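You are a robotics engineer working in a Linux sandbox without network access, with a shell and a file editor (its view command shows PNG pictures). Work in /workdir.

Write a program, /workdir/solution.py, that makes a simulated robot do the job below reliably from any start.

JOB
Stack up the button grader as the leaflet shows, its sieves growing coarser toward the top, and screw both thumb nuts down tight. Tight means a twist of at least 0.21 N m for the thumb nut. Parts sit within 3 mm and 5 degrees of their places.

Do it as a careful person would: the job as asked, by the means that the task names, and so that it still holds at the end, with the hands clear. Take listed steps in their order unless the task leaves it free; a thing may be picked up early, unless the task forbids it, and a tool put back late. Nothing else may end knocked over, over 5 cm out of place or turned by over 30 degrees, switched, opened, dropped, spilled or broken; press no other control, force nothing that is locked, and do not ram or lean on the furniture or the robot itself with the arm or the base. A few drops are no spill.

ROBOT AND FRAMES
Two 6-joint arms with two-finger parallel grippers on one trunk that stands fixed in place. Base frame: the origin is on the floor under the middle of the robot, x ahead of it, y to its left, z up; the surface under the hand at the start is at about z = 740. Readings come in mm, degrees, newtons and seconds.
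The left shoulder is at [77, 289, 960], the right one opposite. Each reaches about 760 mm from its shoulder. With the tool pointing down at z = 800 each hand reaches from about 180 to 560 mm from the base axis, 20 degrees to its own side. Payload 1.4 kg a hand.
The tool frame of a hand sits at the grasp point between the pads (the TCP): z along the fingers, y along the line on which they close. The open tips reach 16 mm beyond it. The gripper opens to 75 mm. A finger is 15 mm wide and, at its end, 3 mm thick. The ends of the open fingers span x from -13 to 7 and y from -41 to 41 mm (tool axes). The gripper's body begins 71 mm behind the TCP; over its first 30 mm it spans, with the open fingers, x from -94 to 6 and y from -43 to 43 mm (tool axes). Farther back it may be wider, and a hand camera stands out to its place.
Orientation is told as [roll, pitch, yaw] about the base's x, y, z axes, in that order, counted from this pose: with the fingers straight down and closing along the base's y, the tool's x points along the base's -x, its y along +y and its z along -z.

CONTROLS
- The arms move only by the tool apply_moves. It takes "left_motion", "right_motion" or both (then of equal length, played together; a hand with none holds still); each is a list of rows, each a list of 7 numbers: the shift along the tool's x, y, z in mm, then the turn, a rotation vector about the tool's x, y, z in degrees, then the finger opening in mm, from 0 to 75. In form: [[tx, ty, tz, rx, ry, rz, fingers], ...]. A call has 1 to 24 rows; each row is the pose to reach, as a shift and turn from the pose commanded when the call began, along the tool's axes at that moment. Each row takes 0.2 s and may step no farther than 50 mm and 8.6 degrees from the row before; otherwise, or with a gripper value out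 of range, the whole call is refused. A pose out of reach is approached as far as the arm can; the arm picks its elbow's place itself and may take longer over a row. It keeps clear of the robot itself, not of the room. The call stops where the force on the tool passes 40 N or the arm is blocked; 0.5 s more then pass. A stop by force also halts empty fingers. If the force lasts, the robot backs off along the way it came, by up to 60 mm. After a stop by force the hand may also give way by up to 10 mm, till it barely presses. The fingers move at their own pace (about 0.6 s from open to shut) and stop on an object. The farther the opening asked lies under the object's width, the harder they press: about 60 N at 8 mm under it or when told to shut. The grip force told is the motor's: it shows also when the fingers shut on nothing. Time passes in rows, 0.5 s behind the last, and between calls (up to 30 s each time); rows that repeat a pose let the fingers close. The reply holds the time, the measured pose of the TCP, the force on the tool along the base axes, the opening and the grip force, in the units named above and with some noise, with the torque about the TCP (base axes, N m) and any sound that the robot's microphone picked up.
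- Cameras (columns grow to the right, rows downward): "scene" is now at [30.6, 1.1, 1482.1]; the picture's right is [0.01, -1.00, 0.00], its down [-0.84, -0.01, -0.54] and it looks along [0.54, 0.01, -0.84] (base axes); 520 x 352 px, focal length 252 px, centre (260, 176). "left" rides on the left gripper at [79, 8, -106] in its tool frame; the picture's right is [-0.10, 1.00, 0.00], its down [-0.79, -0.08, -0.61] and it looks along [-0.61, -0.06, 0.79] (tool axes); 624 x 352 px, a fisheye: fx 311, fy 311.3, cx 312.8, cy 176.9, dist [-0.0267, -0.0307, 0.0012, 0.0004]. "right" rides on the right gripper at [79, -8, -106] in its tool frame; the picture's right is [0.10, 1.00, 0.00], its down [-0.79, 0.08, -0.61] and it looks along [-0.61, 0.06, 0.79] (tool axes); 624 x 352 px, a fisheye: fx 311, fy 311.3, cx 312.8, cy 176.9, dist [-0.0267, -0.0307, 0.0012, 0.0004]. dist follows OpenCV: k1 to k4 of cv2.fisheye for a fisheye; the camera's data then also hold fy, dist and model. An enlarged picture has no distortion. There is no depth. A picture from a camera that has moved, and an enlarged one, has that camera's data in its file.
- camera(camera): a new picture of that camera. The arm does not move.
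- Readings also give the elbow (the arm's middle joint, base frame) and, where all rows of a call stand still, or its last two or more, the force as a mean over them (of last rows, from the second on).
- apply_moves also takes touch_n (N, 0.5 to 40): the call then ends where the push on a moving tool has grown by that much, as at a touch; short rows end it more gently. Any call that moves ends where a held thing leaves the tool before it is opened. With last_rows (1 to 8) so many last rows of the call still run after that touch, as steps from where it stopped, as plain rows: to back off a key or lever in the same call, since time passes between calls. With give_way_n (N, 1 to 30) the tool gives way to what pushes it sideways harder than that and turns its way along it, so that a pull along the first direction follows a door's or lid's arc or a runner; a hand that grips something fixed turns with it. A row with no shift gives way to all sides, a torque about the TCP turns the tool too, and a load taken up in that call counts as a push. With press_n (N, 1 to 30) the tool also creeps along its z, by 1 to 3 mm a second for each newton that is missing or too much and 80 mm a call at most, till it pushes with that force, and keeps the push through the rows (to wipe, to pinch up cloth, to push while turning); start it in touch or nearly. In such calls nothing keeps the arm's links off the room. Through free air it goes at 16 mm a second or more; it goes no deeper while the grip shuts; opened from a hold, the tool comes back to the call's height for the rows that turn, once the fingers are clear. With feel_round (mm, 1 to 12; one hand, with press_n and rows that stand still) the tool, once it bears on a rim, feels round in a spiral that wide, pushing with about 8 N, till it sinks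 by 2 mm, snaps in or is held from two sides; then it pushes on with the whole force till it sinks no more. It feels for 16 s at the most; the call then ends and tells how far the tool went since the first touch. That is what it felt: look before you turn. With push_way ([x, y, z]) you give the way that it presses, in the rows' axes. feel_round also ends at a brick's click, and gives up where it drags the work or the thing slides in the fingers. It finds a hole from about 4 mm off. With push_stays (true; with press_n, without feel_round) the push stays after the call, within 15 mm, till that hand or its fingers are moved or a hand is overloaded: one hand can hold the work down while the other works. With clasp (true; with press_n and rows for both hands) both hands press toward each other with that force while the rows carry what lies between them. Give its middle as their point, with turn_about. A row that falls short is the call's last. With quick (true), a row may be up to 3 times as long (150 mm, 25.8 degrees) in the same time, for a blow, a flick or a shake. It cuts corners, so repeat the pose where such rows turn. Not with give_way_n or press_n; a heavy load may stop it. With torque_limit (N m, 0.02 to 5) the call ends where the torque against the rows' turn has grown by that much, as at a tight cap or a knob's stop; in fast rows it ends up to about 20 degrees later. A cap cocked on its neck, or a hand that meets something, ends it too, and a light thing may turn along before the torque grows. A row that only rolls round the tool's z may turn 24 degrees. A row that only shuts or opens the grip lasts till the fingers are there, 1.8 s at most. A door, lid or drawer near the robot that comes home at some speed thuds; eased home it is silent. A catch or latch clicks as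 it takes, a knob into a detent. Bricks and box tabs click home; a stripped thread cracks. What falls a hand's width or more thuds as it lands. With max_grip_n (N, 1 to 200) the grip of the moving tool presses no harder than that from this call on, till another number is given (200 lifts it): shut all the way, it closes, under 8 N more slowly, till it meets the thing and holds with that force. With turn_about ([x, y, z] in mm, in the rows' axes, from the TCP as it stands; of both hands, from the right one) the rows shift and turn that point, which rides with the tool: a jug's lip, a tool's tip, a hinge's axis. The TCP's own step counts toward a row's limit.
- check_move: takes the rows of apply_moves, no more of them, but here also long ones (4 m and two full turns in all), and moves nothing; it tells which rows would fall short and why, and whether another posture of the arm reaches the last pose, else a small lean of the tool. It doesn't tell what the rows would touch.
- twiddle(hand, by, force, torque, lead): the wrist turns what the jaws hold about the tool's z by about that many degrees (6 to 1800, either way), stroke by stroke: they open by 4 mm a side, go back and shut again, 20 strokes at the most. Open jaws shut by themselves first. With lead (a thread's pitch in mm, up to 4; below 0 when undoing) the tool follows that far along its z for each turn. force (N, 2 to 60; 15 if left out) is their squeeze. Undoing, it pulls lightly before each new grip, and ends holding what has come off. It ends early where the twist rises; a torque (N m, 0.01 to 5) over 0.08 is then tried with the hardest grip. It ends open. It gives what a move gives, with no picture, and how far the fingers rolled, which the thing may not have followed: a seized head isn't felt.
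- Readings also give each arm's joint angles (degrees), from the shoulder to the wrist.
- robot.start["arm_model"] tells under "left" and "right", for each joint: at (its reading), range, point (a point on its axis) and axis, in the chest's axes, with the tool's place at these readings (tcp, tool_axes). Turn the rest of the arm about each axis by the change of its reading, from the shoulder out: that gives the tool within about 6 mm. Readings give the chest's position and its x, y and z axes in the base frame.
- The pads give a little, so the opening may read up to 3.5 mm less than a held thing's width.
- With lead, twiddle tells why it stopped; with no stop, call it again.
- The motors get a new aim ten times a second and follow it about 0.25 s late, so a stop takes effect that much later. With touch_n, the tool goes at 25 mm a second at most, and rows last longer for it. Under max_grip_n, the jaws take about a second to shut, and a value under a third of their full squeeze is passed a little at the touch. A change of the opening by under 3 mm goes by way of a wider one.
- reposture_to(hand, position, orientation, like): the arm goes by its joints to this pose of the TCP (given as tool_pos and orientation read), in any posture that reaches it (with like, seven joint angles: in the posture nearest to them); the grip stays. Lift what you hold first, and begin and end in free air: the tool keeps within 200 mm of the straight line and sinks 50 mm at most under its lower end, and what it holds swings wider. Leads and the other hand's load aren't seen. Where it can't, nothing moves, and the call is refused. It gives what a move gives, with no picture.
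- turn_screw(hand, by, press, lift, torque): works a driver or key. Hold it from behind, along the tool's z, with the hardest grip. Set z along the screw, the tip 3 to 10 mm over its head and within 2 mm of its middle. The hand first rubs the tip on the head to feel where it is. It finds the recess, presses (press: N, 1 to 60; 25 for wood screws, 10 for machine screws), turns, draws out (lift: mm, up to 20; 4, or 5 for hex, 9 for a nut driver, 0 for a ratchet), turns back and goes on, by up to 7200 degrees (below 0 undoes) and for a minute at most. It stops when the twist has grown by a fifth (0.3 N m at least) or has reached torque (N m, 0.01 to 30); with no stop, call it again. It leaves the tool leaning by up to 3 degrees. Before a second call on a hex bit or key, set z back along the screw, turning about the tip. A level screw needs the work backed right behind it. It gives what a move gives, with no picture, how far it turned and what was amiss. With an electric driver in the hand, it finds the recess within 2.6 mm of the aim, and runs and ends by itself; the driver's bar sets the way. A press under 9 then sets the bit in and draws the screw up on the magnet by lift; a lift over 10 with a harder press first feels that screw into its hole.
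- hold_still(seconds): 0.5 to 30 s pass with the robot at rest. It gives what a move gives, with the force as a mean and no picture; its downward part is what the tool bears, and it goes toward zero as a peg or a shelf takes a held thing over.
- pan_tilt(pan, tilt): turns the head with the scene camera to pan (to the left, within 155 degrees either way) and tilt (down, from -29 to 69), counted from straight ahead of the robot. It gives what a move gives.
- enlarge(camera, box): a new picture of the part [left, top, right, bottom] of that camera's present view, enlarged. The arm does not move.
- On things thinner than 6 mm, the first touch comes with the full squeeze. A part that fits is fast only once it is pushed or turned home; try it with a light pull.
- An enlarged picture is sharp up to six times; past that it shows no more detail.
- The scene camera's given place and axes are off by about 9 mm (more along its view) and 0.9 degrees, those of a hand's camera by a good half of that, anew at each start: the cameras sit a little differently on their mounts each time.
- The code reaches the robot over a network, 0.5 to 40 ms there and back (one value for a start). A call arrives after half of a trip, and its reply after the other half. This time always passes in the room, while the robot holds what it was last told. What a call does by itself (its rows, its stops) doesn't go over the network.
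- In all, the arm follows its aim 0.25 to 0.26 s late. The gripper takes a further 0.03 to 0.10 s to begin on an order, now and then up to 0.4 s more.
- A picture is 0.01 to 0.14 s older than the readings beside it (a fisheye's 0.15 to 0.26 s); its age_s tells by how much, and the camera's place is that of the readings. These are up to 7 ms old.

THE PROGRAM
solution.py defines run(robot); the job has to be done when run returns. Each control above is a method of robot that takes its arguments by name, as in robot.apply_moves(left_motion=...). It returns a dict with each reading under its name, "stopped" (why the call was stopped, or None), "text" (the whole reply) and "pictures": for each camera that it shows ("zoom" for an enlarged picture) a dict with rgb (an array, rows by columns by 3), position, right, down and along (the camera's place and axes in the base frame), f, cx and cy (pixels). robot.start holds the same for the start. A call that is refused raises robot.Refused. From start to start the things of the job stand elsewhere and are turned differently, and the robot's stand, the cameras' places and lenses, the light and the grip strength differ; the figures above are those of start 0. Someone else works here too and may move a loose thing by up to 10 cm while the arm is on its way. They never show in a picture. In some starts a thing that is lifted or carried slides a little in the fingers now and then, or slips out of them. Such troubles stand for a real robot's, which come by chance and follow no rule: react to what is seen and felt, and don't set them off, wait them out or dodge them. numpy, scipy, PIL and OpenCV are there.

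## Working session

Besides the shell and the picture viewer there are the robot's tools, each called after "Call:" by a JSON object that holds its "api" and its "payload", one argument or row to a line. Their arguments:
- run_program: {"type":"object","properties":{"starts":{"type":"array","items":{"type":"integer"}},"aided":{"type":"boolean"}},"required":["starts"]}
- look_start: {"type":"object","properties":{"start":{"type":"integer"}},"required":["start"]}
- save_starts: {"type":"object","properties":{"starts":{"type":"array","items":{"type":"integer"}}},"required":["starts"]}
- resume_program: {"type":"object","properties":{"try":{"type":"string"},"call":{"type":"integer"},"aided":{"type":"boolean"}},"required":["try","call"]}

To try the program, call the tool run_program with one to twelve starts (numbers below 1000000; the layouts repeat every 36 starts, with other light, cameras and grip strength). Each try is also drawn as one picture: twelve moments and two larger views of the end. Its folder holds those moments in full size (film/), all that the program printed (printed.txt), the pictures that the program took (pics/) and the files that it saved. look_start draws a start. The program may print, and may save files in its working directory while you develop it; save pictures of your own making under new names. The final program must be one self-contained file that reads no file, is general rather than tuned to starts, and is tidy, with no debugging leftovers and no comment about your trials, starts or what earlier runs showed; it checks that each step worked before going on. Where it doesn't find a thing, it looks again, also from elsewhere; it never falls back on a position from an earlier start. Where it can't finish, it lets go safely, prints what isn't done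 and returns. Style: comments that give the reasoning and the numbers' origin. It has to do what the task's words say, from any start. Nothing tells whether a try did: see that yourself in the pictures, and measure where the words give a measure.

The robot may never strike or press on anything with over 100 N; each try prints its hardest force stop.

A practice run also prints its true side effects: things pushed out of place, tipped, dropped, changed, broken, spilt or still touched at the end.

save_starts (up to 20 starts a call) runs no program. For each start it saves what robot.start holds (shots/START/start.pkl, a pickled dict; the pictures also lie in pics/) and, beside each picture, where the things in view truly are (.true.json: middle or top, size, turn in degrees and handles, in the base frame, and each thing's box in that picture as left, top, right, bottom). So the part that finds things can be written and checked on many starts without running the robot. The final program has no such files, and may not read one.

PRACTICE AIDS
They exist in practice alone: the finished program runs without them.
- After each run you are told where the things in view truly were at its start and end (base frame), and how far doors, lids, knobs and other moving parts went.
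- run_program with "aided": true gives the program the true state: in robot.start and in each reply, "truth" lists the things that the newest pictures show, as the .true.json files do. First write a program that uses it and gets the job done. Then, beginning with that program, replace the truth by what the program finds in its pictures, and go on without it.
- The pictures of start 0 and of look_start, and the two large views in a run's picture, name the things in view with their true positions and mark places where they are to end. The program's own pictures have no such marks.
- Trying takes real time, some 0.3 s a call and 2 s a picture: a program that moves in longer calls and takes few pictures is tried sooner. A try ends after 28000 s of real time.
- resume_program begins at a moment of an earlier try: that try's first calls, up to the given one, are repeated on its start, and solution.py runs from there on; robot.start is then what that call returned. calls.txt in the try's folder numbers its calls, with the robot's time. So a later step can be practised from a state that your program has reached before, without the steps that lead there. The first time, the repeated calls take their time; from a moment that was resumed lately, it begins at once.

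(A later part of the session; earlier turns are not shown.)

```bash
cd /workdir; cat dev/src/45_room.py dev/src/47_plan.py
```

```text
# ---------------------------------------------------------------------------------- planning

HEADINGS = np.arange(-120, 121, 8.0)
PITCHES = (0, 10, 20, 28, 35, 41, 46, 50)   # beyond 50 degrees the hand camera meets the table
FOREIGN_HEIGHT = 75     # allowed for whatever lies beside the work; clothes stand 65 mm high
TIPS = 12               # so many balls of hand_balls are fingertips

# A way to take or leave a part: `hold` is the tool's pose in the part's axes, `heading` the yaw
# of those axes, and the hand comes down `rise` mm, and with that `slant` times as far forward.
Grip = namedtuple('Grip', 'cost arm hold heading rise slant')
NO_GRIP = Grip(np.inf, None, None, 0, 0, 0)


def cheapest(grips):
    return min(grips, key=lambda grip: grip.cost, default=NO_GRIP)


def hand_balls(opening, camera_side):
    """Balls (x, y, z, radius) that fill the hand, from the task's figures and from pictures."""
    def pair(x, y, z, radius):
        return [(x, side * (opening / 2 + y), z, radius) for side in (1, -1)]
    fingers = [(3.5, 1.5, 13, 3), (-3, 1.5, 11, 3), (2, 3, -2, 4), (-8, 3, -2, 4),
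               (1, 5, -16, 5.5), (-14, 4, -16, 5.5), (-2, 9, -33, 9), (-22, 7, -33, 9),
               (-5, 13, -55, 13), (-28, 10, -55, 13), (-45, 8, -60, 10)]
    plate = [(x, y, -86, 17) for x in (-78, -55, -32, -9) for y in (-27, 0, 27)]
    wrist = [(-44, 0, -125, 36), (-44, 0, -168, 50), (-44, 0, -230, 45)]
    camera = [(86, 8 * camera_side, -115, 22), (50, 4 * camera_side, -125, 14), (15, 0, -130, 14)]
    return np.array([ball for finger in fingers for ball in pair(*finger)] + plate + wrist + camera)


def load_balls(shape, in_hand):
    """Balls along the outside of a held part, in tool axes."""
    if shape is BAR:
        centres, radius = [(x, y, 6) for x in np.linspace(-77, 77, 13) for y in (-10, 10)], 7
    elif shape.radius > 20:
        centres, radius = [(45 * math.cos(a), 45 * math.sin(a), z)
                           for a in np.radians(range(0, 360, 15)) for z in (6, 25)], 6
    else:
        centres, radius = [(0, 0, shape.height / 2)], shape.radius
    return np.c_[carry(in_hand, centres), [radius] * len(centres)]


def hold_pose(handling, pitch, side=1):
    """The tool's pose in a part's axes. The middle of the pads lies at x = 1.5."""
    axes = aimed(0, pitch)
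    return pose([0, side * handling.aside, handling.height] - axes @ [1.5, 0, handling.depth], axes)


def holds(handling):
    """All the holds on a part, each with a cost: leaning fingers meet more and see less."""
    return [((pitch / 45) ** 2, hold_pose(handling, pitch, side))
            for pitch in PITCHES for side in ((1, -1) if handling.aside else (1,))]


def faced(place, headings):
    """A level part's pose at that place, for each heading."""
    return np.array([pose(place[:3, 3]) @ spin(heading) for heading in headings])


def backed(tools, rise, slant):
    """Where the hand is on its way to a goal, at some height. The last 30 mm are upright."""
    result = raised(tools, rise)
    result[..., :3, 3] -= slant * max(0, rise - 30) * np.cross(tools[..., :3, 1], [0, 0, 1])
    return result


class Room:
    """Knows what is in a hand's way, and chooses grips and routes that keep clear of it."""

    def __init__(self, parts, arms):
        self.parts, self.arms, self.base = parts, arms, parts[0]
        self.foreign = np.full(GRID.shape[:2], 999.0)
        self.floor = np.ones(GRID.shape[:2], bool)

    def map(self, eyes):
        """All that is neither wood nor a part is foreign, save the drop in front of the table."""
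        ours = np.any([footprint(part, spread=True) < 12 for part in self.parts if part.known], 0)
        other = cv2.morphologyEx(np.uint8(~eyes.clear & ~ours), cv2.MORPH_OPEN, np.ones((9, 9)))
        wood = cv2.morphologyEx(np.uint8(eyes.table & (eyes.clear | ours)), cv2.MORPH_OPEN,
                                np.ones((15, 15)))
        front = np.median(wood.argmax(0)[wood.any(0)]).astype(int)
        self.floor = eyes.table & (other == 0)
        self.floor[:front], other[:front + 10] = False, 0
        self.foreign = CELL * cv2.distanceTransform(1 - other, cv2.DIST_L2, 5)

    def gaps(self, tools, balls, skip=(), table=True):
        """For each pose and ball, the room left to the table and the parts."""
        centres = carry(tools, balls[:, :3])
        gaps = centres[..., 2] - TABLE if table else np.full(centres.shape[:-1], 999.0)
        for part in self.parts:
            if part.known and part not in skip and not isinstance(part.parent, Gripper):
                local = carry(inverse(part.pose()), centres)
                near = ((length(local[..., :2]) < part.shape.radius + balls[:, 3] + 30)
                        & (local[..., 2] < part.shape.height + balls[:, 3] + 30))
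                for solid in part.shape.solids:
                    gaps[near] = np.minimum(gaps[near], solid.distance(local[near]))
        return gaps - balls[:, 3]

    def foreign_gaps(self, tools, balls):
        centres = carry(tools, balls[:, :3])
        cell = ((centres[..., :2] - GRID[0, 0]) / CELL).clip(0, np.subtract(GRID.shape[:2], 1))
        beside = self.foreign[cell[..., 0].astype(int), cell[..., 1].astype(int)]
        return np.maximum(beside, centres[..., 2] - TABLE - FOREIGN_HEIGHT) - balls[:, 3]

    def costs(self, arm, tools, opening, touched, rise, slant=0.0, load=np.zeros((0, 4))):
        """How awkward each pose is to reach from `rise` above; infinite if it cannot be done.

        The fingertips and the load are meant to come close to the table and the `touched` parts.
        """
        costs = arm.chain.strain(arm.angles_for(tools))
        fine = np.isfinite(costs)
        if fine.any():
            tools, balls = tools[fine], hand_balls(opening, arm.side)
            column = np.array([backed(tools, lift, slant)
                               for lift in np.linspace(0, rise, int(rise / 12) + 2)])
            top = arm.chain.strain(arm.angles_for(column[-1]))
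            tips = self.gaps(column, np.r_[balls[:TIPS], load], touched, table=False).min((0, 2))
            body = self.gaps(column, balls[TIPS:]).min((0, 2))
            risk = (2 * np.exp(-tips.clip(0) / 3) + 4 * np.exp(-body.clip(0) / 6)
                    + 1.5 * (self.foreign_gaps(tools, balls[TIPS:]).min(1) < 5))
            costs[fine] += np.where((tips > 0.5) & (body > 2), risk + top / 3, np.inf)
        return costs

    def best_end(self, arm, part, hold, place):
        """The cheapest way to have a part in some hold at a place, to take it or to leave it.

        Near the rods the hand has to come down past them; where the arm cannot reach that high
        above the place, it may come in from behind.
        """
        handling, on_table = part.shape.handling, place[2, 3] < TABLE + 5
        headings = HEADINGS     # round parts may face any way, the bar only two
        if part.shape is BAR:
            headings = (yaw_of(place) + np.array([180.0, 0])) % 360 - 180
        near = length(place[:2, 3] - self.base.pose()[:2, 3]) < 150
        rise = max(TABLE + ROD_TOP + 25 - place[2, 3] if near else 0, 60 if on_table else 0)
        touched = [part] + [other for other in self.parts if other.parent is self.base
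                            and not on_table]
        tools, best = faced(place, headings) @ hold, NO_GRIP
        for slant in (0, 0.6) if near and on_table else (0,):
            if best.cost > 1.5:
                load = load_balls(part.shape, inverse(hold))[:None if slant else 0]
                costs = slant + self.costs(arm, tools, handling.width + handling.play, touched,
                                           rise, slant, load)
                best = cheapest([best, Grip(costs.min(), arm, hold, headings[costs.argmin()],
                                            rise, slant)])
        return best

    def best_grip(self, part, places):
        """The cheapest grip that has a part at all these places, as it is at the first."""
        best = NO_GRIP
        for (cost, hold), arm in itertools.product(holds(part.shape.handling), self.arms):
            for place in places[::-1]:
                if cost < best.cost:
                    grip = self.best_end(arm, part, hold, place)
                    cost += grip.cost
            if cost < best.cost:
                best = grip._replace(cost=cost)
        return best

    def best_sweep(self, place):
        """The grip on a nut that can swing farthest about its rod, and the two ends of the swing.

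        Up there the camera is clear of the table, so the fingers may lean further than usual.
        """
        best, ends, handling = NO_GRIP, None, NUT.handling
        for arm, pitch in itertools.product(self.arms, (*PITCHES, 56, 62)):
            hold, opening = hold_pose(handling, pitch), handling.width + handling.play
            costs = self.costs(arm, faced(place, HEADINGS) @ hold, opening, self.parts, 6)
            low = high = middle = costs.argmin()
            while low > 0 and costs[low - 1] < 2:
                low -= 1
            while high + 1 < len(costs) and costs[high + 1] < 2:
                high += 1
            cost = 10 / max(high - low, 1e-9) + (pitch / 80) ** 2
            if cost < min(best.cost, 9):
                cost += self.costs(arm, faced(place, HEADINGS[[middle]]) @ hold, opening,
                                   self.parts, 30)[0]
                if cost < best.cost:
                    best, ends = Grip(cost, arm, hold, HEADINGS[middle], 30, 0), HEADINGS[[low, high]]
        return best, ends

    def route(self, arm, goal, margin=14.0):
        """Poses on the joints' straight way to a goal, the shoulder lifted to keep the margin.

        It is lifted no more than that, so that a part that slips out has less far to fall.
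        """
        start, end = arm.links.angles(), arm.angles_for([goal])[0]
        if not np.isfinite(end).all():
            raise Trouble(f"a pose is out of the {arm.name} arm's reach")
        balls = hand_balls(max(arm.opening, arm.width), arm.side)
        if arm.held:
            balls = np.r_[balls, load_balls(arm.held.shape, arm.held.value)]
        count = int(abs((end - start) / [2.2, 3, 3, 5, 5, 7]).max()) + 2    # some 20 mm a step
        path, lifts, shoulder = np.linspace(start, end, count), np.arange(30.0), np.eye(6)[1]
        column = arm.poses_for(path - lifts[:, None, None] * shoulder)
        room = np.minimum(self.gaps(column, balls), self.foreign_gaps(column, balls)).min(2)
        room[:, [0, -1]] = margin       # the two ends are given
        need = ((room < margin) * (lifts[:, None] + 1)).max(0)
        # Rise a step early, and then by 3 degrees, some 25 mm, a step at most.
        apart = abs(np.arange(count)[:, None] - np.arange(count))
        need = (need - 3 * (apart - 1).clip(0)).max(1).clip(0)
        path = arm.poses_for(np.maximum(path - need[:, None] * shoulder, arm.chain.limits[0] + 2))
        return [*line_between(arm.pose(), path[0], 20), *path[1:-1],
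                *line_between(path[-2], path[-1], 20), *line_between(path[-1], goal, 20)]


HARD = 2.6      # seats that cost more than this are at the very end of an arm's reach
AWKWARD = 4.5   # the same for taking a part and seating it, together


def dragged(place, rod, step):
    """Where the base ends when a rod, free to spin in the fingers, is moved by a step.

    It slides along the pull and turns by the pull's moment over the square of 79 mm, which is
    the measured mean radius of its feet's friction.
    """
    for _ in range(20):
        lever = np.cross([0, 0, 1], place[:3, 0] * rod) / 79
        slide = np.linalg.solve(np.eye(3) + np.outer(lever, lever), step * [1, 1, 0] / 20)
        place = shifted(place, np.r_[slide, 0, 0, math.degrees(lever @ slide / 79)])
    return place


class Planner:
    """Looks ahead: rehearses the job in the model, and finds ways round what cannot be done."""

    def __init__(self, room):
        self.room, self.base, self.stack = room, room.base, room.parts[1:]

    def free_seats(self, part):
        """Where on the base a part may go; collars and nuts have two seats."""
        seats = [pose([x, 0, part.level]) for x in
                 ((ROD_X, -ROD_X) if part.shape in (COLLAR, NUT) else (0,))]
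        taken = [other.value[0, 3] for other in self.stack
                 if other is not part and other.shape is part.shape and other.seated]
        return [seat for seat in seats if all(abs(x - seat[0, 3]) > 20 for x in taken)]

    def fitting(self, part, place):
        """The best grip to bring a part from a place to a seat, and that seat."""
        return min(((self.room.best_grip(part, [place, self.base.pose() @ seat]), seat)
                    for seat in self.free_seats(part)), key=lambda plan: plan[0].cost)

    @contextmanager
    def rehearsal(self, site, until=None):
        """For a while, imagine the base at a site and all parts before `until` on it."""
        before = [dict(vars(part)) for part in self.room.parts]
        self.base.value = site
        for part in itertools.takewhile(lambda part: part is not until, self.stack):
            if not part.seated:
                part.parent, part.value, part.seated = self.base, self.free_seats(part)[0], True
        try:
            yield
        finally:
            for part, state in zip(self.room.parts, before):
                vars(part).update(state)

    def hardship(self, site):
        """The cost of the worst seat with the base at a site. The trays' are never the worst."""
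        bar = self.stack[6]
        with self.rehearsal(site, bar):
            costs = [self.room.best_grip(bar, [site @ pose([0, 0, bar.level])]).cost]
        with self.rehearsal(site):
            for part in self.stack[-2:]:
                costs += [self.room.best_grip(part, [part.pose()]).cost + 1,
                          self.room.best_sweep(part.pose())[0].cost]
        return max(costs)

    def rod_grip(self, rod, step):
        """The best grip on a rod, with room for the hand all along a drag."""
        grips, foot, handling = [], self.base.pose() @ pose([rod, 0, 0]), BASE.handling
        for arm, pitch in itertools.product(self.room.arms, (41, 46, 52, 58)):
            hold, opening = hold_pose(handling, pitch), handling.width + handling.play
            tools = faced(foot, HEADINGS) @ hold
            costs = self.room.costs(arm, tools, opening, [self.base], 105, 0.6)
            for share in (0.3, 0.6, 1):
                with self.rehearsal(dragged(self.base.pose(), rod, share * step), self.stack[0]):
                    costs += self.room.costs(arm, pose(share * step) @ tools, opening,
                                             [self.base], 0) / 3
            grips.append(Grip(costs.min(), arm, hold, HEADINGS[costs.argmin()], 105, 0.6))
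        return cheapest(grips)

    def in_the_way(self, sites):
        """The loose parts that the base would come close to at any of these sites."""
        room = np.min([footprint(self.base, site) for site in sites], axis=0)
        return [part for part in self.stack
                if part.known and part.parent is None and room[footprint(part) < 0].min() < 12]

    def best_drag(self):
        """The rod to pull toward the robot and the step, or nothing if the base may stay."""
        site = self.base.pose()
        best, plan = self.hardship(site), None
        NOTE('hardship', best)
        if best <= HARD:
            return None
        best = min(best, 20) + 2
        for distance, rod in itertools.product((35, 55, 75, 100, 130, 160), (ROD_X, -ROD_X)):
            step = np.array([-distance, 0, 0])
            sites = [dragged(site, rod, share * step) for share in (0.3, 0.6, 1)]
            cost = distance / 80 + 0.5 * len(self.in_the_way(sites))
            if cost + 1.5 < best and self.room.floor[footprint(self.base, sites[-1]) < 0].all():
                hardship = self.hardship(sites[-1])
                cost += hardship + 2 * (hardship > HARD)
                if cost < best and np.isfinite(self.rod_grip(rod, step).cost):
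                    best, plan = cost, (rod, step, sites)
                NOTE('  drag', rod, distance, hardship, cost, best)
        return plan

    def spots(self, part, sites):
        """Free places on the table for a part, the roomiest and handiest first."""
        room = CELL * cv2.distanceTransform(np.uint8(self.room.floor), cv2.DIST_L2, 5)
        room = np.min([room, *(footprint(self.base, site) - 10 for site in sites),
                       *(footprint(other) for other in self.stack
                         if other is not part and other.known and other.parent is None)], axis=0)
        found, bar = [], part.shape is BAR
        for yaw in (0, 45, 90, 135) if bar else (0,):
            along = np.outer(np.linspace(-67, 67, 7) if bar else [0], spin(yaw)[:2, 0])
            free = np.min([np.roll(room, (-offset / CELL).astype(int), (0, 1))
                           for offset in along], axis=0) - min(part.shape.radius, 16 if bar else 50)
            for spot, margin in zip(GRID[::12, ::12].reshape(-1, 2), free[::12, ::12].ravel()):
                if margin > 14:
                    cost = length((spot - [390, 0]) / [200, 500]) - min(margin, 45) / 45
                    found.append((cost, pose([*spot, TABLE]) @ spin(yaw)))
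        return [place for _, place in sorted(found, key=lambda entry: entry[0])]

    def relay(self, part, sites, reach):
        """A spot that `reach` has a grip for, and from which the part can later be seated."""
        best, plan, tried = np.inf, None, []
        for place in self.spots(part, sites):
            if any(length(gap(place, other)) < 45 for other in tried):
                continue
            tried.append(place)
            grip = reach(place)
            if grip.cost < best:
                with self.rehearsal(sites[-1], part):
                    cost = grip.cost + min(self.fitting(part, place)[0].cost, 50)
                if cost < best:
                    best, plan = cost, (grip, place)
            if best < 1.5 + len(tried) / 3 or len(tried) == 30:
                break
        if plan is None:
            raise Trouble(f'there is no way to move the {part.name}')
        NOTE('relay', part.name, best, len(tried), plan[1][:2, 3], yaw_of(plan[1]))
        return plan
```

```bash
cd /workdir; cat dev/src/50_job.py; cat dev/harness.py
```

```text
# ----------------------------------------------------------------------------------- the job

# Poses that turn every joint both ways over the work, to learn an arm's errors from:
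# (x, y and heading toward the arm's own side, pitch, finger opening).
VIEWS = ((330, 200, -5, 0, 75), (390, 90, -65, 12, 40), (400, 200, 15, 20, 15),
         (300, 110, -35, 0, 55))
SEATED = 1.7    # a part caught on a rim or a rod's tip stands at least 3 mm too high
TWIST = 0.33    # N m: the task's 0.21, and three times the scatter of a mean of three readings


class Wrench:
    """A hand at a nut that is on its rod. It turns the nut by swinging about the rod."""

    def __init__(self, nut, grip, ends):
        self.nut, self.grip, self.arm = nut, grip, grip.arm
        self.heading, (self.low, self.high) = grip.heading, ends

    def goal(self, heading):
        return faced(self.nut.pose(), [heading])[0] @ self.grip.hold

    def swing(self, heading, free=True):
        way = np.linspace(self.heading, heading, int(abs(heading - self.heading) / 7) + 2)[1:]
        self.arm.drive([self.goal(step) for step in way], free=free)
        self.heading = heading

    def stroke(self, angle, step, squeeze):
        """Grip and turn clockwise, which is down the thread; yields the moments read on the way."""
        self.swing(self.high)
        self.arm.take(self.nut.name, NUT.handling.width, squeeze)
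        count = math.ceil(angle / step)
        for _ in range(count):
            self.nut.value = raised(self.nut.value, -THREAD * angle / count / 360)
            self.swing(self.heading - angle / count, free=False)
            NOTE('  turn', self.heading, self.arm.reply[self.arm.name + '_moment'][2], NUTS())
            yield self.arm.reply[self.arm.name + '_moment'][2]

    def let_go(self):
        self.arm.grip(NUT.handling.width + NUT.handling.play)

    def leave(self):
        self.swing(self.grip.heading)
        self.arm.leave()


class Job:
    def __init__(self, robot):
        self.robot, self.belief = robot, Belief()
        self.base = Part(self.belief, 'base', BASE)
        self.stack = [Part(self.belief, *entry) for entry in STACK]
        self.parts, self.nuts = [self.base, *self.stack], self.stack[-2:]
        self.arms = [Arm(robot, self.belief, name) for name in ('left', 'right')]
        self.eyes, self.room = Eyes(robot, self.belief, self.parts), Room(self.parts, self.arms)
        self.eyes.grippers = [arm.hand for arm in self.arms]
        self.planner = Planner(self.room)
        self.idle = {nut.slots.start: [] for nut in self.nuts}
        self.scene, self.tight = None, []

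    # ---- looking

    def begin(self):
        for arm in self.arms:
            arm.park()
        self.robot.pan_tilt(pan=0, tilt=60)
        picture = self.robot.camera(camera='scene')['pictures']['scene']
        self.scene = Camera(self.belief, 'scene', picture, None, camera_pose(picture),
                            [6, 6, 10, 0.7, 0.7, 0.7])
        self.survey()
        self.room.map(self.eyes)

    def survey(self):
        """With the arms out of the way, look over the table for the parts that are not known."""
        for arm in self.arms:
            self.park(arm)
        tile = np.array(list(itertools.product((-170, 170), (-200, 200), [TABLE])))
        sights = [self.eyes.shoot(self.scene, tile + [x, y, 0])
                  for x in (340, 620) for y in (0, -330, 330)]
        if self.eyes.table is None:
            self.eyes.map_table(sights)
        for part in sorted(self.parts, key=lambda p: (p.shape is not LID, -p.shape.radius)):
            if not part.known:
                self.eyes.find(part, sights)
        NOTE('survey: missing', [p.name for p in self.parts if not p.known]); TRUTH(self)

    def locate(self, *parts):
        """Look for whatever is not known; the base and these parts have to be found."""
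        if not all(part.known for part in self.parts):
            self.survey()
        for part in (self.base, *parts):
            if not part.known:
                raise Trouble(f'the {part.name} is not to be found')

    def calibrate(self, arm):
        for x, y, heading, pitch, arm.opening in VIEWS:
            self.travel(arm, pose([x, arm.side * y, 960], aimed(arm.side * heading, pitch)))
            arm.call('hold_still', seconds=0.5)
            sight = self.eyes.shoot(arm.camera, carry(arm.camera.pose(),
                                                      [(-0.62, -0.62, 1), (0.62, 0.62, 1)]))
            saved = self.belief.save()
            if self.eyes.absorb(sight, [arm.hand])[arm.hand] < GOOD_FIT:
                self.belief.restore(saved)
            self.eyes.study(sight)
        TRUTH(self)

    def look(self, arm, *parts):
        """A hand picture of some parts; it lags, so the arm rests first."""
        arm.call('hold_still', seconds=0.5)
        if arm.held and not arm.spans(arm.held.shape.handling.width):
            raise Trouble(f'the {arm.held.name} has left the fingers')
        return self.eyes.study(self.eyes.shoot(arm.camera, self.eyes.around(parts, 20)), parts)

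    def look_at_grader(self, arm, *parts):
        """Before a hand goes in among the rods: is the grader still where it was?"""
        if not any(part is self.base or part.seated for part in self.look(arm, self.base, *parts)):
            self.base.known = False
            raise Trouble('the base is not where it was seen')
        self.base.known = True

    # ---- moving

    def travel(self, arm, goal):
        """Only one arm is ever over the table."""
        if goal is not arm.berth:
            self.park(self.arms[arm is self.arms[0]])
        arm.drive(self.room.route(arm, goal))

    def park(self, arm):
        if not arm.parked:
            self.travel(arm, arm.berth)
            arm.park()

    def come(self, grip, goal):
        """Go to where the way down to a goal begins, and note it as the way out again."""
        top = backed(goal, grip.rise, grip.slant)
        self.travel(grip.arm, top)
        grip.arm.way_out = top

    # ---- taking and leaving parts

    def pick(self, part, grip):
        arm, handling = grip.arm, part.shape.handling
        NOTE('PICK', part.name, grip.cost, arm.name, round(tilt_of(grip.hold @ pose(axes=DOWN))), grip[3:])

        def grasp(height=0):
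            place = part.pose()
            turned = grip.heading - yaw_of(place)
            turned = 180 * round(turned / 180) if part.shape is BAR else turned
            return backed(place @ spin(turned) @ grip.hold, height, grip.slant)

        arm.opening = handling.width + handling.play
        self.come(grip, grasp())
        for height in (min(50, grip.rise), 24):
            arm.go(grasp(height))
            if part not in self.look(arm, part):
                part.known = False
                raise Trouble(f'the {part.name} is not where it was seen')
        arm.land(grasp(), 20, 2.0)
        arm.take(part.name, handling.width, handling.squeeze)
        NOTE('gripped', part.name, arm.width, arm.reply[arm.name + '_grip_force'], gap(arm.pose(), grasp())); TRUTH(self, [part])
        # The pads square the part up across the fingers; along them it stays as it stood.
        slip = (inverse(grasp()) @ arm.pose())[:3, 3] * [1, 0, 1]
        part.put(arm.hand, inverse(grip.hold @ pose(slip)),
                 [1.5 if handling.aside else 0.7, 0.5, 0.7, 1.5, 1.5, 1.5])
        arm.held = part
        arm.leave()
        seen = self.look(arm, part)
        NOTE('in hand', part in seen, gap(inverse(grip.hold), part.value)); TRUTH(self, [part])

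    def leaving(self, arm, place):
        """The best way to leave the held part at a place."""
        return self.room.best_end(arm, arm.held, inverse(arm.held.value), place)

    def release(self, arm, parent, value, sigma):
        """Open, and look whether the part stays put; gives whether it was seen."""
        part, arm.held = arm.held, None
        part.put(parent, value, sigma)
        arm.grip(part.shape.handling.width + part.shape.handling.play)
        arm.go(raised(arm.pose(), 24), 10, free=False)
        seen = part in self.look(arm, part)
        NOTE('released', part.name, seen, gap(value, part.value)); TRUTH(self, [part, self.base])
        arm.leave()
        return seen

    def set_down(self, arm, place):
        """Leave the held part on the table."""
        part, grip = arm.held, self.leaving(arm, place)
        if grip.arm is None:
            raise Trouble(f'the {part.name} cannot be set down as it is held')
        place = faced(place, [grip.heading])[0]
        self.come(grip, place @ grip.hold)
        arm.go(raised(place @ grip.hold, 28))
        self.look(arm, part)
        arm.sink(raised(place, -1) @ inverse(part.value), 24, free=False)
        part.known = self.release(arm, None, levelled(part.pose()), sliding(1.5, 1.5))

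    def relay(self, part, sites):
        """Move a part to a spot that is handier, with the base at all the given sites."""
        grip, place = self.planner.relay(
            part, sites, lambda place: self.room.best_grip(part, [part.pose(), place]))
        self.pick(part, grip)
        self.set_down(grip.arm, place)

    def set_in(self, arm, seat):
        """Bring the held part over its seat on the base, and set it in."""
        part, entry = arm.held, arm.held.shape.handling.entry
        grip = self.leaving(arm, self.base.pose() @ seat)
        NOTE('place heading', grip.heading, grip.cost)
        if grip.arm is None:
            raise Trouble(f'the {part.name} cannot be seated as it is held')
        seat = seat @ spin(grip.heading - yaw_of(self.base.pose() @ seat))
        below = max((other for other in self.stack if other.seated), default=self.base,
                    key=lambda other: other.level - length(other.value[:2, 3] - seat[:2, 3]))

        def goal(*offset):
            return shifted(self.base.pose() @ seat, offset) @ inverse(part.value)

        def miss():
            return gap(self.base.pose() @ seat, part.pose())

        self.come(grip, goal(0, 0, 0))
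        self.look_at_grader(arm, part)
        for attempt in range(4):
            arm.go(goal(0, 0, entry + 20))
            NOTE('seen', [p.name[:4] for p in self.look(arm, part, below)], miss()); TRUTH(self, [part, below])
            arm.land(goal(0, 0, entry + 6), 12, 1.3)
            NOTE('seen', [p.name[:4] for p in self.look(arm, part, below)], miss()); TRUTH(self, [part, below])
            arm.sink(goal(0, 0, -1), entry + 5, free=False)
            NOTE('down', miss(), arm.reply[arm.name + '_wrist_force'])
            if miss()[2] > SEATED - 0.5:
                # Caught on an edge: bear down a little more and stir, wider at each attempt.
                stir = 1.5 + 0.5 * attempt
                arm.drive([goal(stir * math.cos(a), stir * math.sin(a), -3)
                           for a in np.radians(range(0, 361, 30))] + [goal(0, 0, -2)], free=False)
                NOTE('stirred', miss(), arm.reply[arm.name + '_wrist_force'])
            self.look(arm, part, below)
            NOTE('down seen', miss()); TRUTH(self, [part, below])
            if miss()[2] < SEATED:
                break
        else:
            raise Trouble(f'the {part.name} does not go into its seat')
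        seen = self.release(arm, self.base, seat, [0.5, 0.5, 1.0, 1.2, 1.2, 0.5])
        # A nut is fast on its thread by now; whether it comes down is watched later on.
        if seen and part.shape is not NUT and (miss()[2] > SEATED + 0.5 or length(miss()[:2]) > 3):
            raise Trouble(f'the {part.name} does not sit right')
        part.put(self.base, seat, [0.25, 0.25, 0.4 if part.shape is NUT else 0.1, 0.1, 0.1, 0.3])
        part.seated = True

    def fit(self, part):
        """Bring a part to its seat from wherever it is."""
        self.locate(part)
        holder = next((arm for arm in self.arms if arm.held is part), None)
        if holder:
            seat = min(self.planner.free_seats(part),
                       key=lambda seat: self.leaving(holder, self.base.pose() @ seat).cost)
            return self.set_in(holder, seat)
        grip, seat = self.planner.fitting(part, part.pose())
        if grip.cost > 2 * AWKWARD:
            self.relay(part, [self.base.pose()])
            self.locate(part)
            grip, seat = self.planner.fitting(part, part.pose())
        if grip.arm is None:
            raise Trouble(f'no hand can bring the {part.name} to its seat')
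        self.pick(part, grip)
        self.set_in(grip.arm, seat)

    # ---- making room

    def drag(self, rod, step):
        """Slide the bare base over the table by a rod."""
        grip, handling = self.planner.rod_grip(rod, step), BASE.handling
        NOTE('DRAG', rod, step, grip.cost, grip.arm and (grip.arm.name, round(tilt_of(grip.hold @ pose(axes=DOWN))), grip[3:]))
        if grip.arm is None:
            raise Trouble('no hand can take the base by its rod')
        arm = grip.arm

        def grasp(height=0):
            foot = faced(self.base.pose() @ pose([rod, 0, 0]), [grip.heading])[0]
            return backed(foot @ grip.hold, height, grip.slant)

        arm.opening = handling.width + handling.play
        self.come(grip, grasp())
        self.look_at_grader(arm)
        arm.go(grasp(30))
        self.look(arm, self.base)
        arm.land(grasp(), 24, 2.5)
        arm.take('rod', handling.width, handling.squeeze)
        start = arm.pose()
        # The base takes some 5 N to slide, and the arm would trail by 15 mm for that.
        arm.drive([shifted(start, share * step) for share in np.linspace(0, 1, 24)],
                  force=5 * unit(step), free=False)
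        NOTE('dragged', gap(start, arm.pose()), arm.reply[arm.name + '_wrist_force'], NUTS())
        arm.go(arm.pose(), free=False)
        self.base.value = dragged(self.base.pose(), rod, gap(start, arm.pose())[:3])
        self.base.loosen(sliding(4, 4))
        arm.grip(handling.width + handling.play)
        arm.way_out = backed(arm.pose(), grip.rise, grip.slant)
        arm.leave()
        self.look_at_grader(arm)
        TRUTH(self, [self.base])

    def prepare(self):
        """While the base is still bare, mend all that would be out of reach later on."""
        self.locate(*self.stack)
        drag = self.planner.best_drag()
        sites = [self.base.pose(), *(drag[2] if drag else [])]
        for part in self.planner.in_the_way(sites) if drag else []:
            self.relay(part, sites)
        for part in self.stack:
            with self.planner.rehearsal(sites[-1], part):
                cost = self.planner.fitting(part, part.pose())[0].cost
            NOTE('rehearsed', part.name, cost)
            if cost > AWKWARD:
                self.relay(part, sites)
        if drag:
            self.drag(*drag[:2])

    # ---- the nuts

    def clearance(self, nut):
        """How far a nut still stands above its collar."""
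        collar = min((part for part in self.stack if part.shape is COLLAR),
                     key=lambda part: length(part.value[:3, 3] - nut.value[:3, 3]))
        return nut.value[2, 3] - collar.value[2, 3] - COLLAR.height

    def watch(self, wrench):
        """The strokes may have nudged the base, and the pads may have slipped on the nut."""
        self.base.loosen(sliding(0.4, 0.25))
        wrench.nut.loosen([0, 0, 0.12, 0, 0, 0])
        before = self.clearance(wrench.nut)
        seen = self.look(wrench.arm, wrench.nut)
        NOTE('watch', [p.name[:4] for p in seen], before, self.clearance(wrench.nut)); TRUTH(self, [wrench.nut, self.base])

    def reach(self, nut):
        """Bring an open hand round a nut that is on its rod."""
        self.locate()
        grip, ends = self.room.best_sweep(nut.pose())
        NOTE('SWEEP', grip.cost, grip.arm and (grip.arm.name, round(tilt_of(grip.hold @ pose(axes=DOWN))), grip[3:]), ends)
        if grip.arm is None:
            raise Trouble('no hand can turn a thumb nut where it is')
        wrench = Wrench(nut, grip, ends)
        grip.arm.opening = NUT.handling.width + NUT.handling.play
        self.come(grip, wrench.goal(grip.heading))
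        self.look_at_grader(grip.arm, nut)
        grip.arm.sink(wrench.goal(grip.heading), 24)
        self.watch(wrench)
        return wrench

    def run_down(self, nut):
        """Spin a nut down till it is half a millimetre above its collar, and no farther.

        The rods stand outside the lid's rim, so a nut that is tightened alone tips the bar over
        that rim and lifts its other end seven times as far.
        """
        wrench, turned = self.reach(nut), 0
        for _ in range(90):
            angle = min(wrench.high - wrench.low, (self.clearance(nut) - 0.5) / THREAD * 360)
            if angle < 15:
                return wrench.leave()
            self.idle[nut.slots.start] += wrench.stroke(angle, 50, 20)
            wrench.let_go()
            turned += angle
            if turned > 280:
                wrench.swing(wrench.grip.heading)
                self.watch(wrench)
                turned = 0
        raise Trouble('a thumb nut does not come down its thread')

    def tighten(self):
        """Turn the nuts by turns, a third of a turn at a time, till both resist with TWIST.

        What the arm reads while it spins a nut freely is its own friction, and does not count.
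        Tightening one nut only ever adds to the load on the other.
        """
        for nut in self.nuts * 8:
            if nut not in self.tight:
                wrench, twist = self.reach(nut), 0
                idle = max(0.1, np.median(self.idle[nut.slots.start]))
                swing = min(wrench.high - wrench.low, 120)
                for _ in range(round(120 / swing)):
                    moments = []
                    for moment in wrench.stroke(swing, 8, 45):
                        moments.append(moment - idle)
                        twist = sum(moments[-3:]) / 3
                        if twist >= TWIST:
                            break
                    wrench.let_go()
                    NOTE('TWIST', twist, 'idle', idle, self.clearance(nut))
                    if twist >= TWIST:
                        self.tight.append(nut)
                        break
                wrench.leave()
        if len(self.tight) < 2:
            raise Trouble('a thumb nut does not get tight')

    # ---- the whole

    def recover(self, keep):
        """After a mishap: get the hands free, and unless told to keep it, put down any load."""
        for arm in self.arms:
            part = arm.held
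            if part and not arm.spans(part.shape.handling.width):
                arm.held, part.known = None, False
                part.put(None, levelled(part.pose()), np.zeros(6))
            if not arm.held and arm.opening == 0:
                arm.grip(min(75, max(arm.width, 15) + 14))
            arm.leave()
            if arm.held and not keep:
                self.locate()
                self.set_down(arm, self.planner.relay(part, [self.base.pose()],
                                                      lambda place: self.leaving(arm, place))[1])

    def persist(self, step, *arguments):
        """Do a step, and after a mishap do it again from whatever state that has left."""
        for attempt in range(7):
            try:
                if attempt:
                    self.recover(keep=attempt % 2)
                return step(*arguments)
            except (Trouble, self.robot.Refused) as mishap:
                print(f'Mishap: {mishap}.')
                NOTE('TROUBLE', mishap); CHECKPOINT(self)
        raise Trouble('that is too many mishaps')

    def do(self):
        if self.scene is None:
            self.persist(self.begin)
            for arm in self.arms:
                self.persist(self.calibrate, arm)
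            CHECKPOINT(self)
        if not self.stack[0].seated:
            self.persist(self.prepare)
        for part in self.stack:
            if not part.seated:
                CHECKPOINT(self)
                self.persist(self.fit, part)
            if part.shape is NUT and self.clearance(part) > 1:
                self.persist(self.run_down, part)
        CHECKPOINT(self)
        self.persist(self.tighten)
        for arm in self.arms:
            self.park(arm)


def run(robot):
    JOB(robot).do()


# ============================== development harness (never part of the final program)
import os, pickle, time, traceback, sys
np.set_printoptions(precision=2, suppress=True, linewidth=200)
class H: pass
H.n = 0; H.log = []; H.truth = None; H.pic = 0; H.out = None; H.t = 0; H.job = None; H.dir = '.'
def NOTE(*a):
    if H.out is None: H.out = open(H.dir + '/notes.txt', 'w')
    print(f'[{H.n} {H.t:.0f}s]', *[round(float(x), 2) if isinstance(x, (float, np.floating)) else x for x in a], file=H.out, flush=True)
TN = {'base': 'grader base', 'lid': 'grader lid'}
def TRUTH(job, only=None):
    if not H.truth: return
    out = []
    for p in job.parts:
        if not p.known or (only and p not in only): continue
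        c = carry(p.pose(), [[0, 0, p.shape.height / 2]])[0]
        ts = [t for t in H.truth if t['name'] == TN.get(p.name, p.name)]
        if not ts: continue
        t = min(ts, key=lambda t: length(np.array(t['centre']) - c)); d = c - t['centre']
        out.append(f"{p.name[:4]}({d[0]:.1f},{d[1]:.1f},{d[2]:.1f}" + (f" t{t['tilt']}" if t.get('tilt') else '') + ')')
    NOTE('  err', ' '.join(out))
def NUTS():
    if not H.truth: return ''
    return ' '.join(f"{t['name'][:3]}({t['centre'][0]:.0f},{t['centre'][1]:.0f},{t['centre'][2]:.0f} y{t['yaw']:.0f} t{t['tilt']})" for t in H.truth if t['name'] in ('thumb nut', 'collar', 'grader base') and t['centre'][2] > 800)
class Spy:
    def __init__(s, robot): s.r = robot; s.start = robot.start; s.Refused = robot.Refused
    def __getattr__(s, name):
        if name.startswith('__') or name == 'r': raise AttributeError(name)
        def f(**k):
            try: r = getattr(s.r, name)(**k)
            except s.r.Refused as e:
                NOTE('REFUSED', name, e); H.log.append((name, k, str(e))); raise
            H.n += 1; H.t = r.get('t', H.t)
            if r.get('truth'): H.truth = r['truth']
            if 'pictures' in r and r['pictures']:
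                H.rgb = list(r['pictures'].values())[0]['rgb']; H.pic += 1
            for ln in r.get('text', '').split('\n'):
                if name not in ('enlarge', 'camera') and not ln.startswith(('t:', 'left_', 'right_', 'chest', 'head pan', 'left joints', 'right joints')) and ln.strip(): NOTE('  TEXT', ln[:300])
            H.log.append((name, k, r)); return r
        return f
import io, base64, zlib
RESUME = None
def _consts():
    c = {'BASE': BASE, 'LID': LID, 'BAR': BAR, 'COLLAR': COLLAR, 'NUT': NUT}
    c.update({f'T{k}': e[1] for k, e in enumerate(STACK[:5])}); return c
def ENCODE(job):
    ids = {id(v): k for k, v in _consts().items()}
    for a in job.arms:
        if hasattr(a, 'reply'): a.reply = {k: v for k, v in a.reply.items() if k != 'pictures'}
    seen = {}
    def enc(o):
        if isinstance(o, Spy): return ('@', 'robot')
        if id(o) in ids: return ('@', ids[id(o)])
        if isinstance(o, (list, tuple)): return ('L' if isinstance(o, list) else 'T', [enc(x) for x in o]) if o is not job.parts else ('P', 0)
        if globals().get(type(o).__name__) is type(o) and hasattr(o, '__dict__'):
            if id(o) in seen: return ('R', id(o))
            seen[id(o)] = 1
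            return ('O', id(o), type(o).__name__, {k: enc(v) for k, v in o.__dict__.items()})
        return ('V', o)
    return enc(job), [id(p) for p in job.parts], H.n, H.pic
def CHECKPOINT(job):
    data = ENCODE(job)
    open(f'{H.dir}/ck_{H.n}.bin', 'wb').write(zlib.compress(pickle.dumps(data))); NOTE('CHECKPOINT', H.n)
def JOB(robot):
    if not RESUME: return Job(robot)
    return DECODE(pickle.loads(zlib.decompress(base64.b64decode(RESUME))), robot)
def DECODE(blob, robot):
    data, pids, H.n0, H.pic = blob
    objs, parts, c = {}, [], dict(_consts(), robot=robot)
    def dec(e):
        k = e[0]
        if k == '@': return c[e[1]]
        if k == 'P': return parts
        if k in 'LT': return (list if k == 'L' else tuple)(dec(x) for x in e[1])
        if k == 'R': return objs[e[1]]
        if k == 'O':
            o = objs[e[1]] = object.__new__(globals()[e[2]])
            for n, v in e[3].items(): o.__dict__[n] = dec(v)
            return o
        return e[1]
    job = dec(data); parts += [objs[i] for i in pids]; H.n = H.n0
    return job
_absorb = Eyes.absorb
def absorb(self, sight, things, *a):
    sc = _absorb(self, sight, things, *a)
    sight.count = getattr(sight, 'count', 0) + 1
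    NOTE(f'  fit p{H.pic}.{sight.count} {sight.camera.name} f={sight.focal:.0f}', ' '.join(f"{getattr(t, 'name', 'hand')[:4]}={v:.2f}" for t, v in sc.items()))
    im = np.clip(sight.image, 0, 255).astype(np.uint8)[..., ::-1].copy()
    for l in self.outlines(sight, things):
        if not len(l.pixels): continue
        l.search(l.fine)
        for u, b, t, o in zip(l.pixels, l.border, l.trust, l.offsets):
            cv2.circle(im, (int(u[0] * 16), int(u[1] * 16)), 20, ((0, 255, 0) if b else (255, 255, 0)) if t > 0 and abs(o) < .7 * l.fine else (0, 0, 255), -1, cv2.LINE_AA, 4)
    os.makedirs(H.dir + '/fit', exist_ok=True); cv2.imwrite(f'{H.dir}/fit/{H.pic}.{sight.count}.jpg', im)
    return sc
Eyes.absorb = absorb
_run = run
def run(robot):
    t0 = time.process_time()
    try: _run(Spy(robot))
    except Exception: NOTE(traceback.format_exc()); print(traceback.format_exc()[-600:])
    finally:
        NOTE('cpu', time.process_time() - t0, 'pictures', H.pic)
        if H.dir == '.': pickle.dump((robot.start, H.log), open('log.pkl', 'wb'))
```

```bash
cd /workdir; cat dev/x_body.py; export OMP_NUM_THREADS=1 OPENBLAS_NUM_THREADS=1; cd dev; python3 - <<'E'
import pickle, collections, re
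d=pickle.load(open('../runs/024_start7/body.pkl','rb'))
c=collections.Counter(re.sub(r'[-\d.]+','#',t)[:260] for _,_,t in d)
for k,v in c.most_common(): print(v,k)
E
```

```text
def _run(robot):
    j = Job(robot)
    for a in j.arms: a.park()
    arm = j.arms[1]; out = []
    home = pose([330, -200, 900], aimed(10, 20)); arm.reposture(home, arm.chain.solve(home[None])[0])
    rng = np.random.default_rng(0); n = 0
    while n < 700:
        p = [rng.uniform(235, 400), rng.uniform(-420, 200), rng.choice([745, 760, 800, 850])]
        g = pose(p, aimed(rng.uniform(-100, 120), rng.choice(PITCHES)))
        q = arm.chain.solve(g[None])
        if not arm.chain.strain(q)[0] < 2.5: continue
        n += 1
        q0 = arm.chain.solve(home[None])[0]
        up = arm.chain.solve(raised(g, 100)[None])[0]
        if not np.isfinite(up).all(): up = q[0]
        path = np.r_[arm.chain.forward(np.linspace(q0, up, 4)[1:])[0], g[None]]
        rows = np.c_[gap(np.eye(4), inverse(arm.command) @ path), [40] * 4]
        try: t = robot.r.check_move(right_motion=rows.tolist())['text']
        except robot.Refused as e: t = 'REFUSED ' + str(e)
        out.append((g, q[0], t))
    pickle.dump(out, open('body.pkl', 'wb'))
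599 every row is in reach
75 right hand would fall short: row # (row #: the arm would meet the robot's body; short by # mm and # degrees; no clear posture reaches the last pose from here; it does with the tool turned by [#, #, #] degrees about the base axes)
8 right hand would fall short: row #, # (row #: the arm would meet the robot's body; short by # mm and # degrees; another posture of the arm reaches the last pose)
7 right hand would fall short: row # (row #: the arm would meet the robot's body; short by # mm and # degrees; no clear posture reaches the last pose from here)
4 right hand would fall short: row #, # (row #: the arm would meet the robot's body; short by # mm and # degrees; no clear posture reaches the last pose from here; it does with the tool turned by [#, #, #] degrees about the base axes)
3 right hand would fall short: row # (row #: the arm would meet the robot's body; short by # mm and # degrees; another posture of the arm reaches the last pose)
2 right hand would fall short: row # (row #: joint # at its end (# is at the shoulder); short by # mm and # degrees; another posture of the arm reaches the last pose)
1 right hand would fall short: row #, # (row #: the arm would meet the robot's body; short by # mm and # degrees; no clear posture reaches the last pose from here)
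1 right hand would fall short: row #, # (row #: joint # at its end (# is at the shoulder); short by # mm and # degrees; no clear posture reaches the last pose from here; it does with the tool turned by [#, #, #] degrees about the base axes)
```

```bash
cd /workdir; ls runs | tail -8; cat dev/v.sh; dev/v.sh 023_start7 0 99999 | grep -n -i "refus\|trouble\|PICK" | tail -40 | cut -c1-330
```

```text
019_start0
020_start0
021_start0
022_start0
023_start1
023_start2
023_start7
024_start7
#!/bin/sh
# usage: v.sh run from to  (notes between two call numbers)
awk -v a=$2 -v b=$3 '{n=substr($1,2)+0; if (n>=a && n<=b) print}' /workdir/runs/$1/notes.txt | grep -v "${4:-  fit p}" | grep -v "joints allow" | sed 's/np.float64//g' | cut -c1-${5:-170}
19:[51 72s] PICK catch pan 0.96 right 28 ((24.0), 60, 0)
39:[84 130s] PICK pink sieve 1.31 left 41 ((0.0), 60, 0)
58:[119 186s] PICK teal sieve 0.6 right 28 ((0.0), 60, 0)
59:[127 204s] TROUBLE the teal sieve is not where it was seen
63:[138 213s] PICK teal sieve 0.62 right 28 ((8.0), 60, 0)
82:[170 263s] PICK orange sieve 0.57 right 28 ((48.0), 60, 0)
100:[199 303s] PICK purple sieve 0.57 right 28 ((-8.0), 60, 0)
118:[228 342s] PICK lid 0.85 right 35 ((48.0), 60, 0)
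136:[257 379s] PICK clamp bar 1.29 left 41 ((-89.80857640720549), (200.07282872452356), 0)
156:[294 440s] PICK collar 0.44 right 20 ((48.0), 60, 0)
175:[329 503s] PICK collar 0.97 right 41 ((64.0), 60, 0)
193:[360 544s] PICK thumb nut 0.43 right 28 ((48.0), 60, 0)
267:[500 792s] PICK thumb nut 1.09 right 41 ((32.0), 60, 0)
269:[504 801s] TROUBLE the right arm stopped: out of reach
272:[506 802s] TROUBLE the right arm stopped: out of reach
274:[506 802s] PICK thumb nut 1.09 right 41 ((32.0), 60, 0)
276:[508 804s] TROUBLE the right arm stopped: out of reach
278:[508 804s] PICK thumb nut 1.09 right 41 ((32.0), 60, 0)
280:[510 806s] TROUBLE the right arm stopped: out of reach
282:[510 806s] PICK thumb nut 1.09 right 41 ((32.0), 60, 0)
284:[512 808s] TROUBLE the right arm stopped: out of reach
286:[512 808s] PICK thumb nut 1.09 right 41 ((32.0), 60, 0)
288:[514 810s] TROUBLE the right arm stopped: out of reach
290:[514 810s] PICK thumb nut 1.09 right 41 ((32.0), 60, 0)
292:[516 812s] TROUBLE the right arm stopped: out of reach
305:    raise Trouble('that is too many mishaps')
306:<run_path>.Trouble: that is too many mishaps
```

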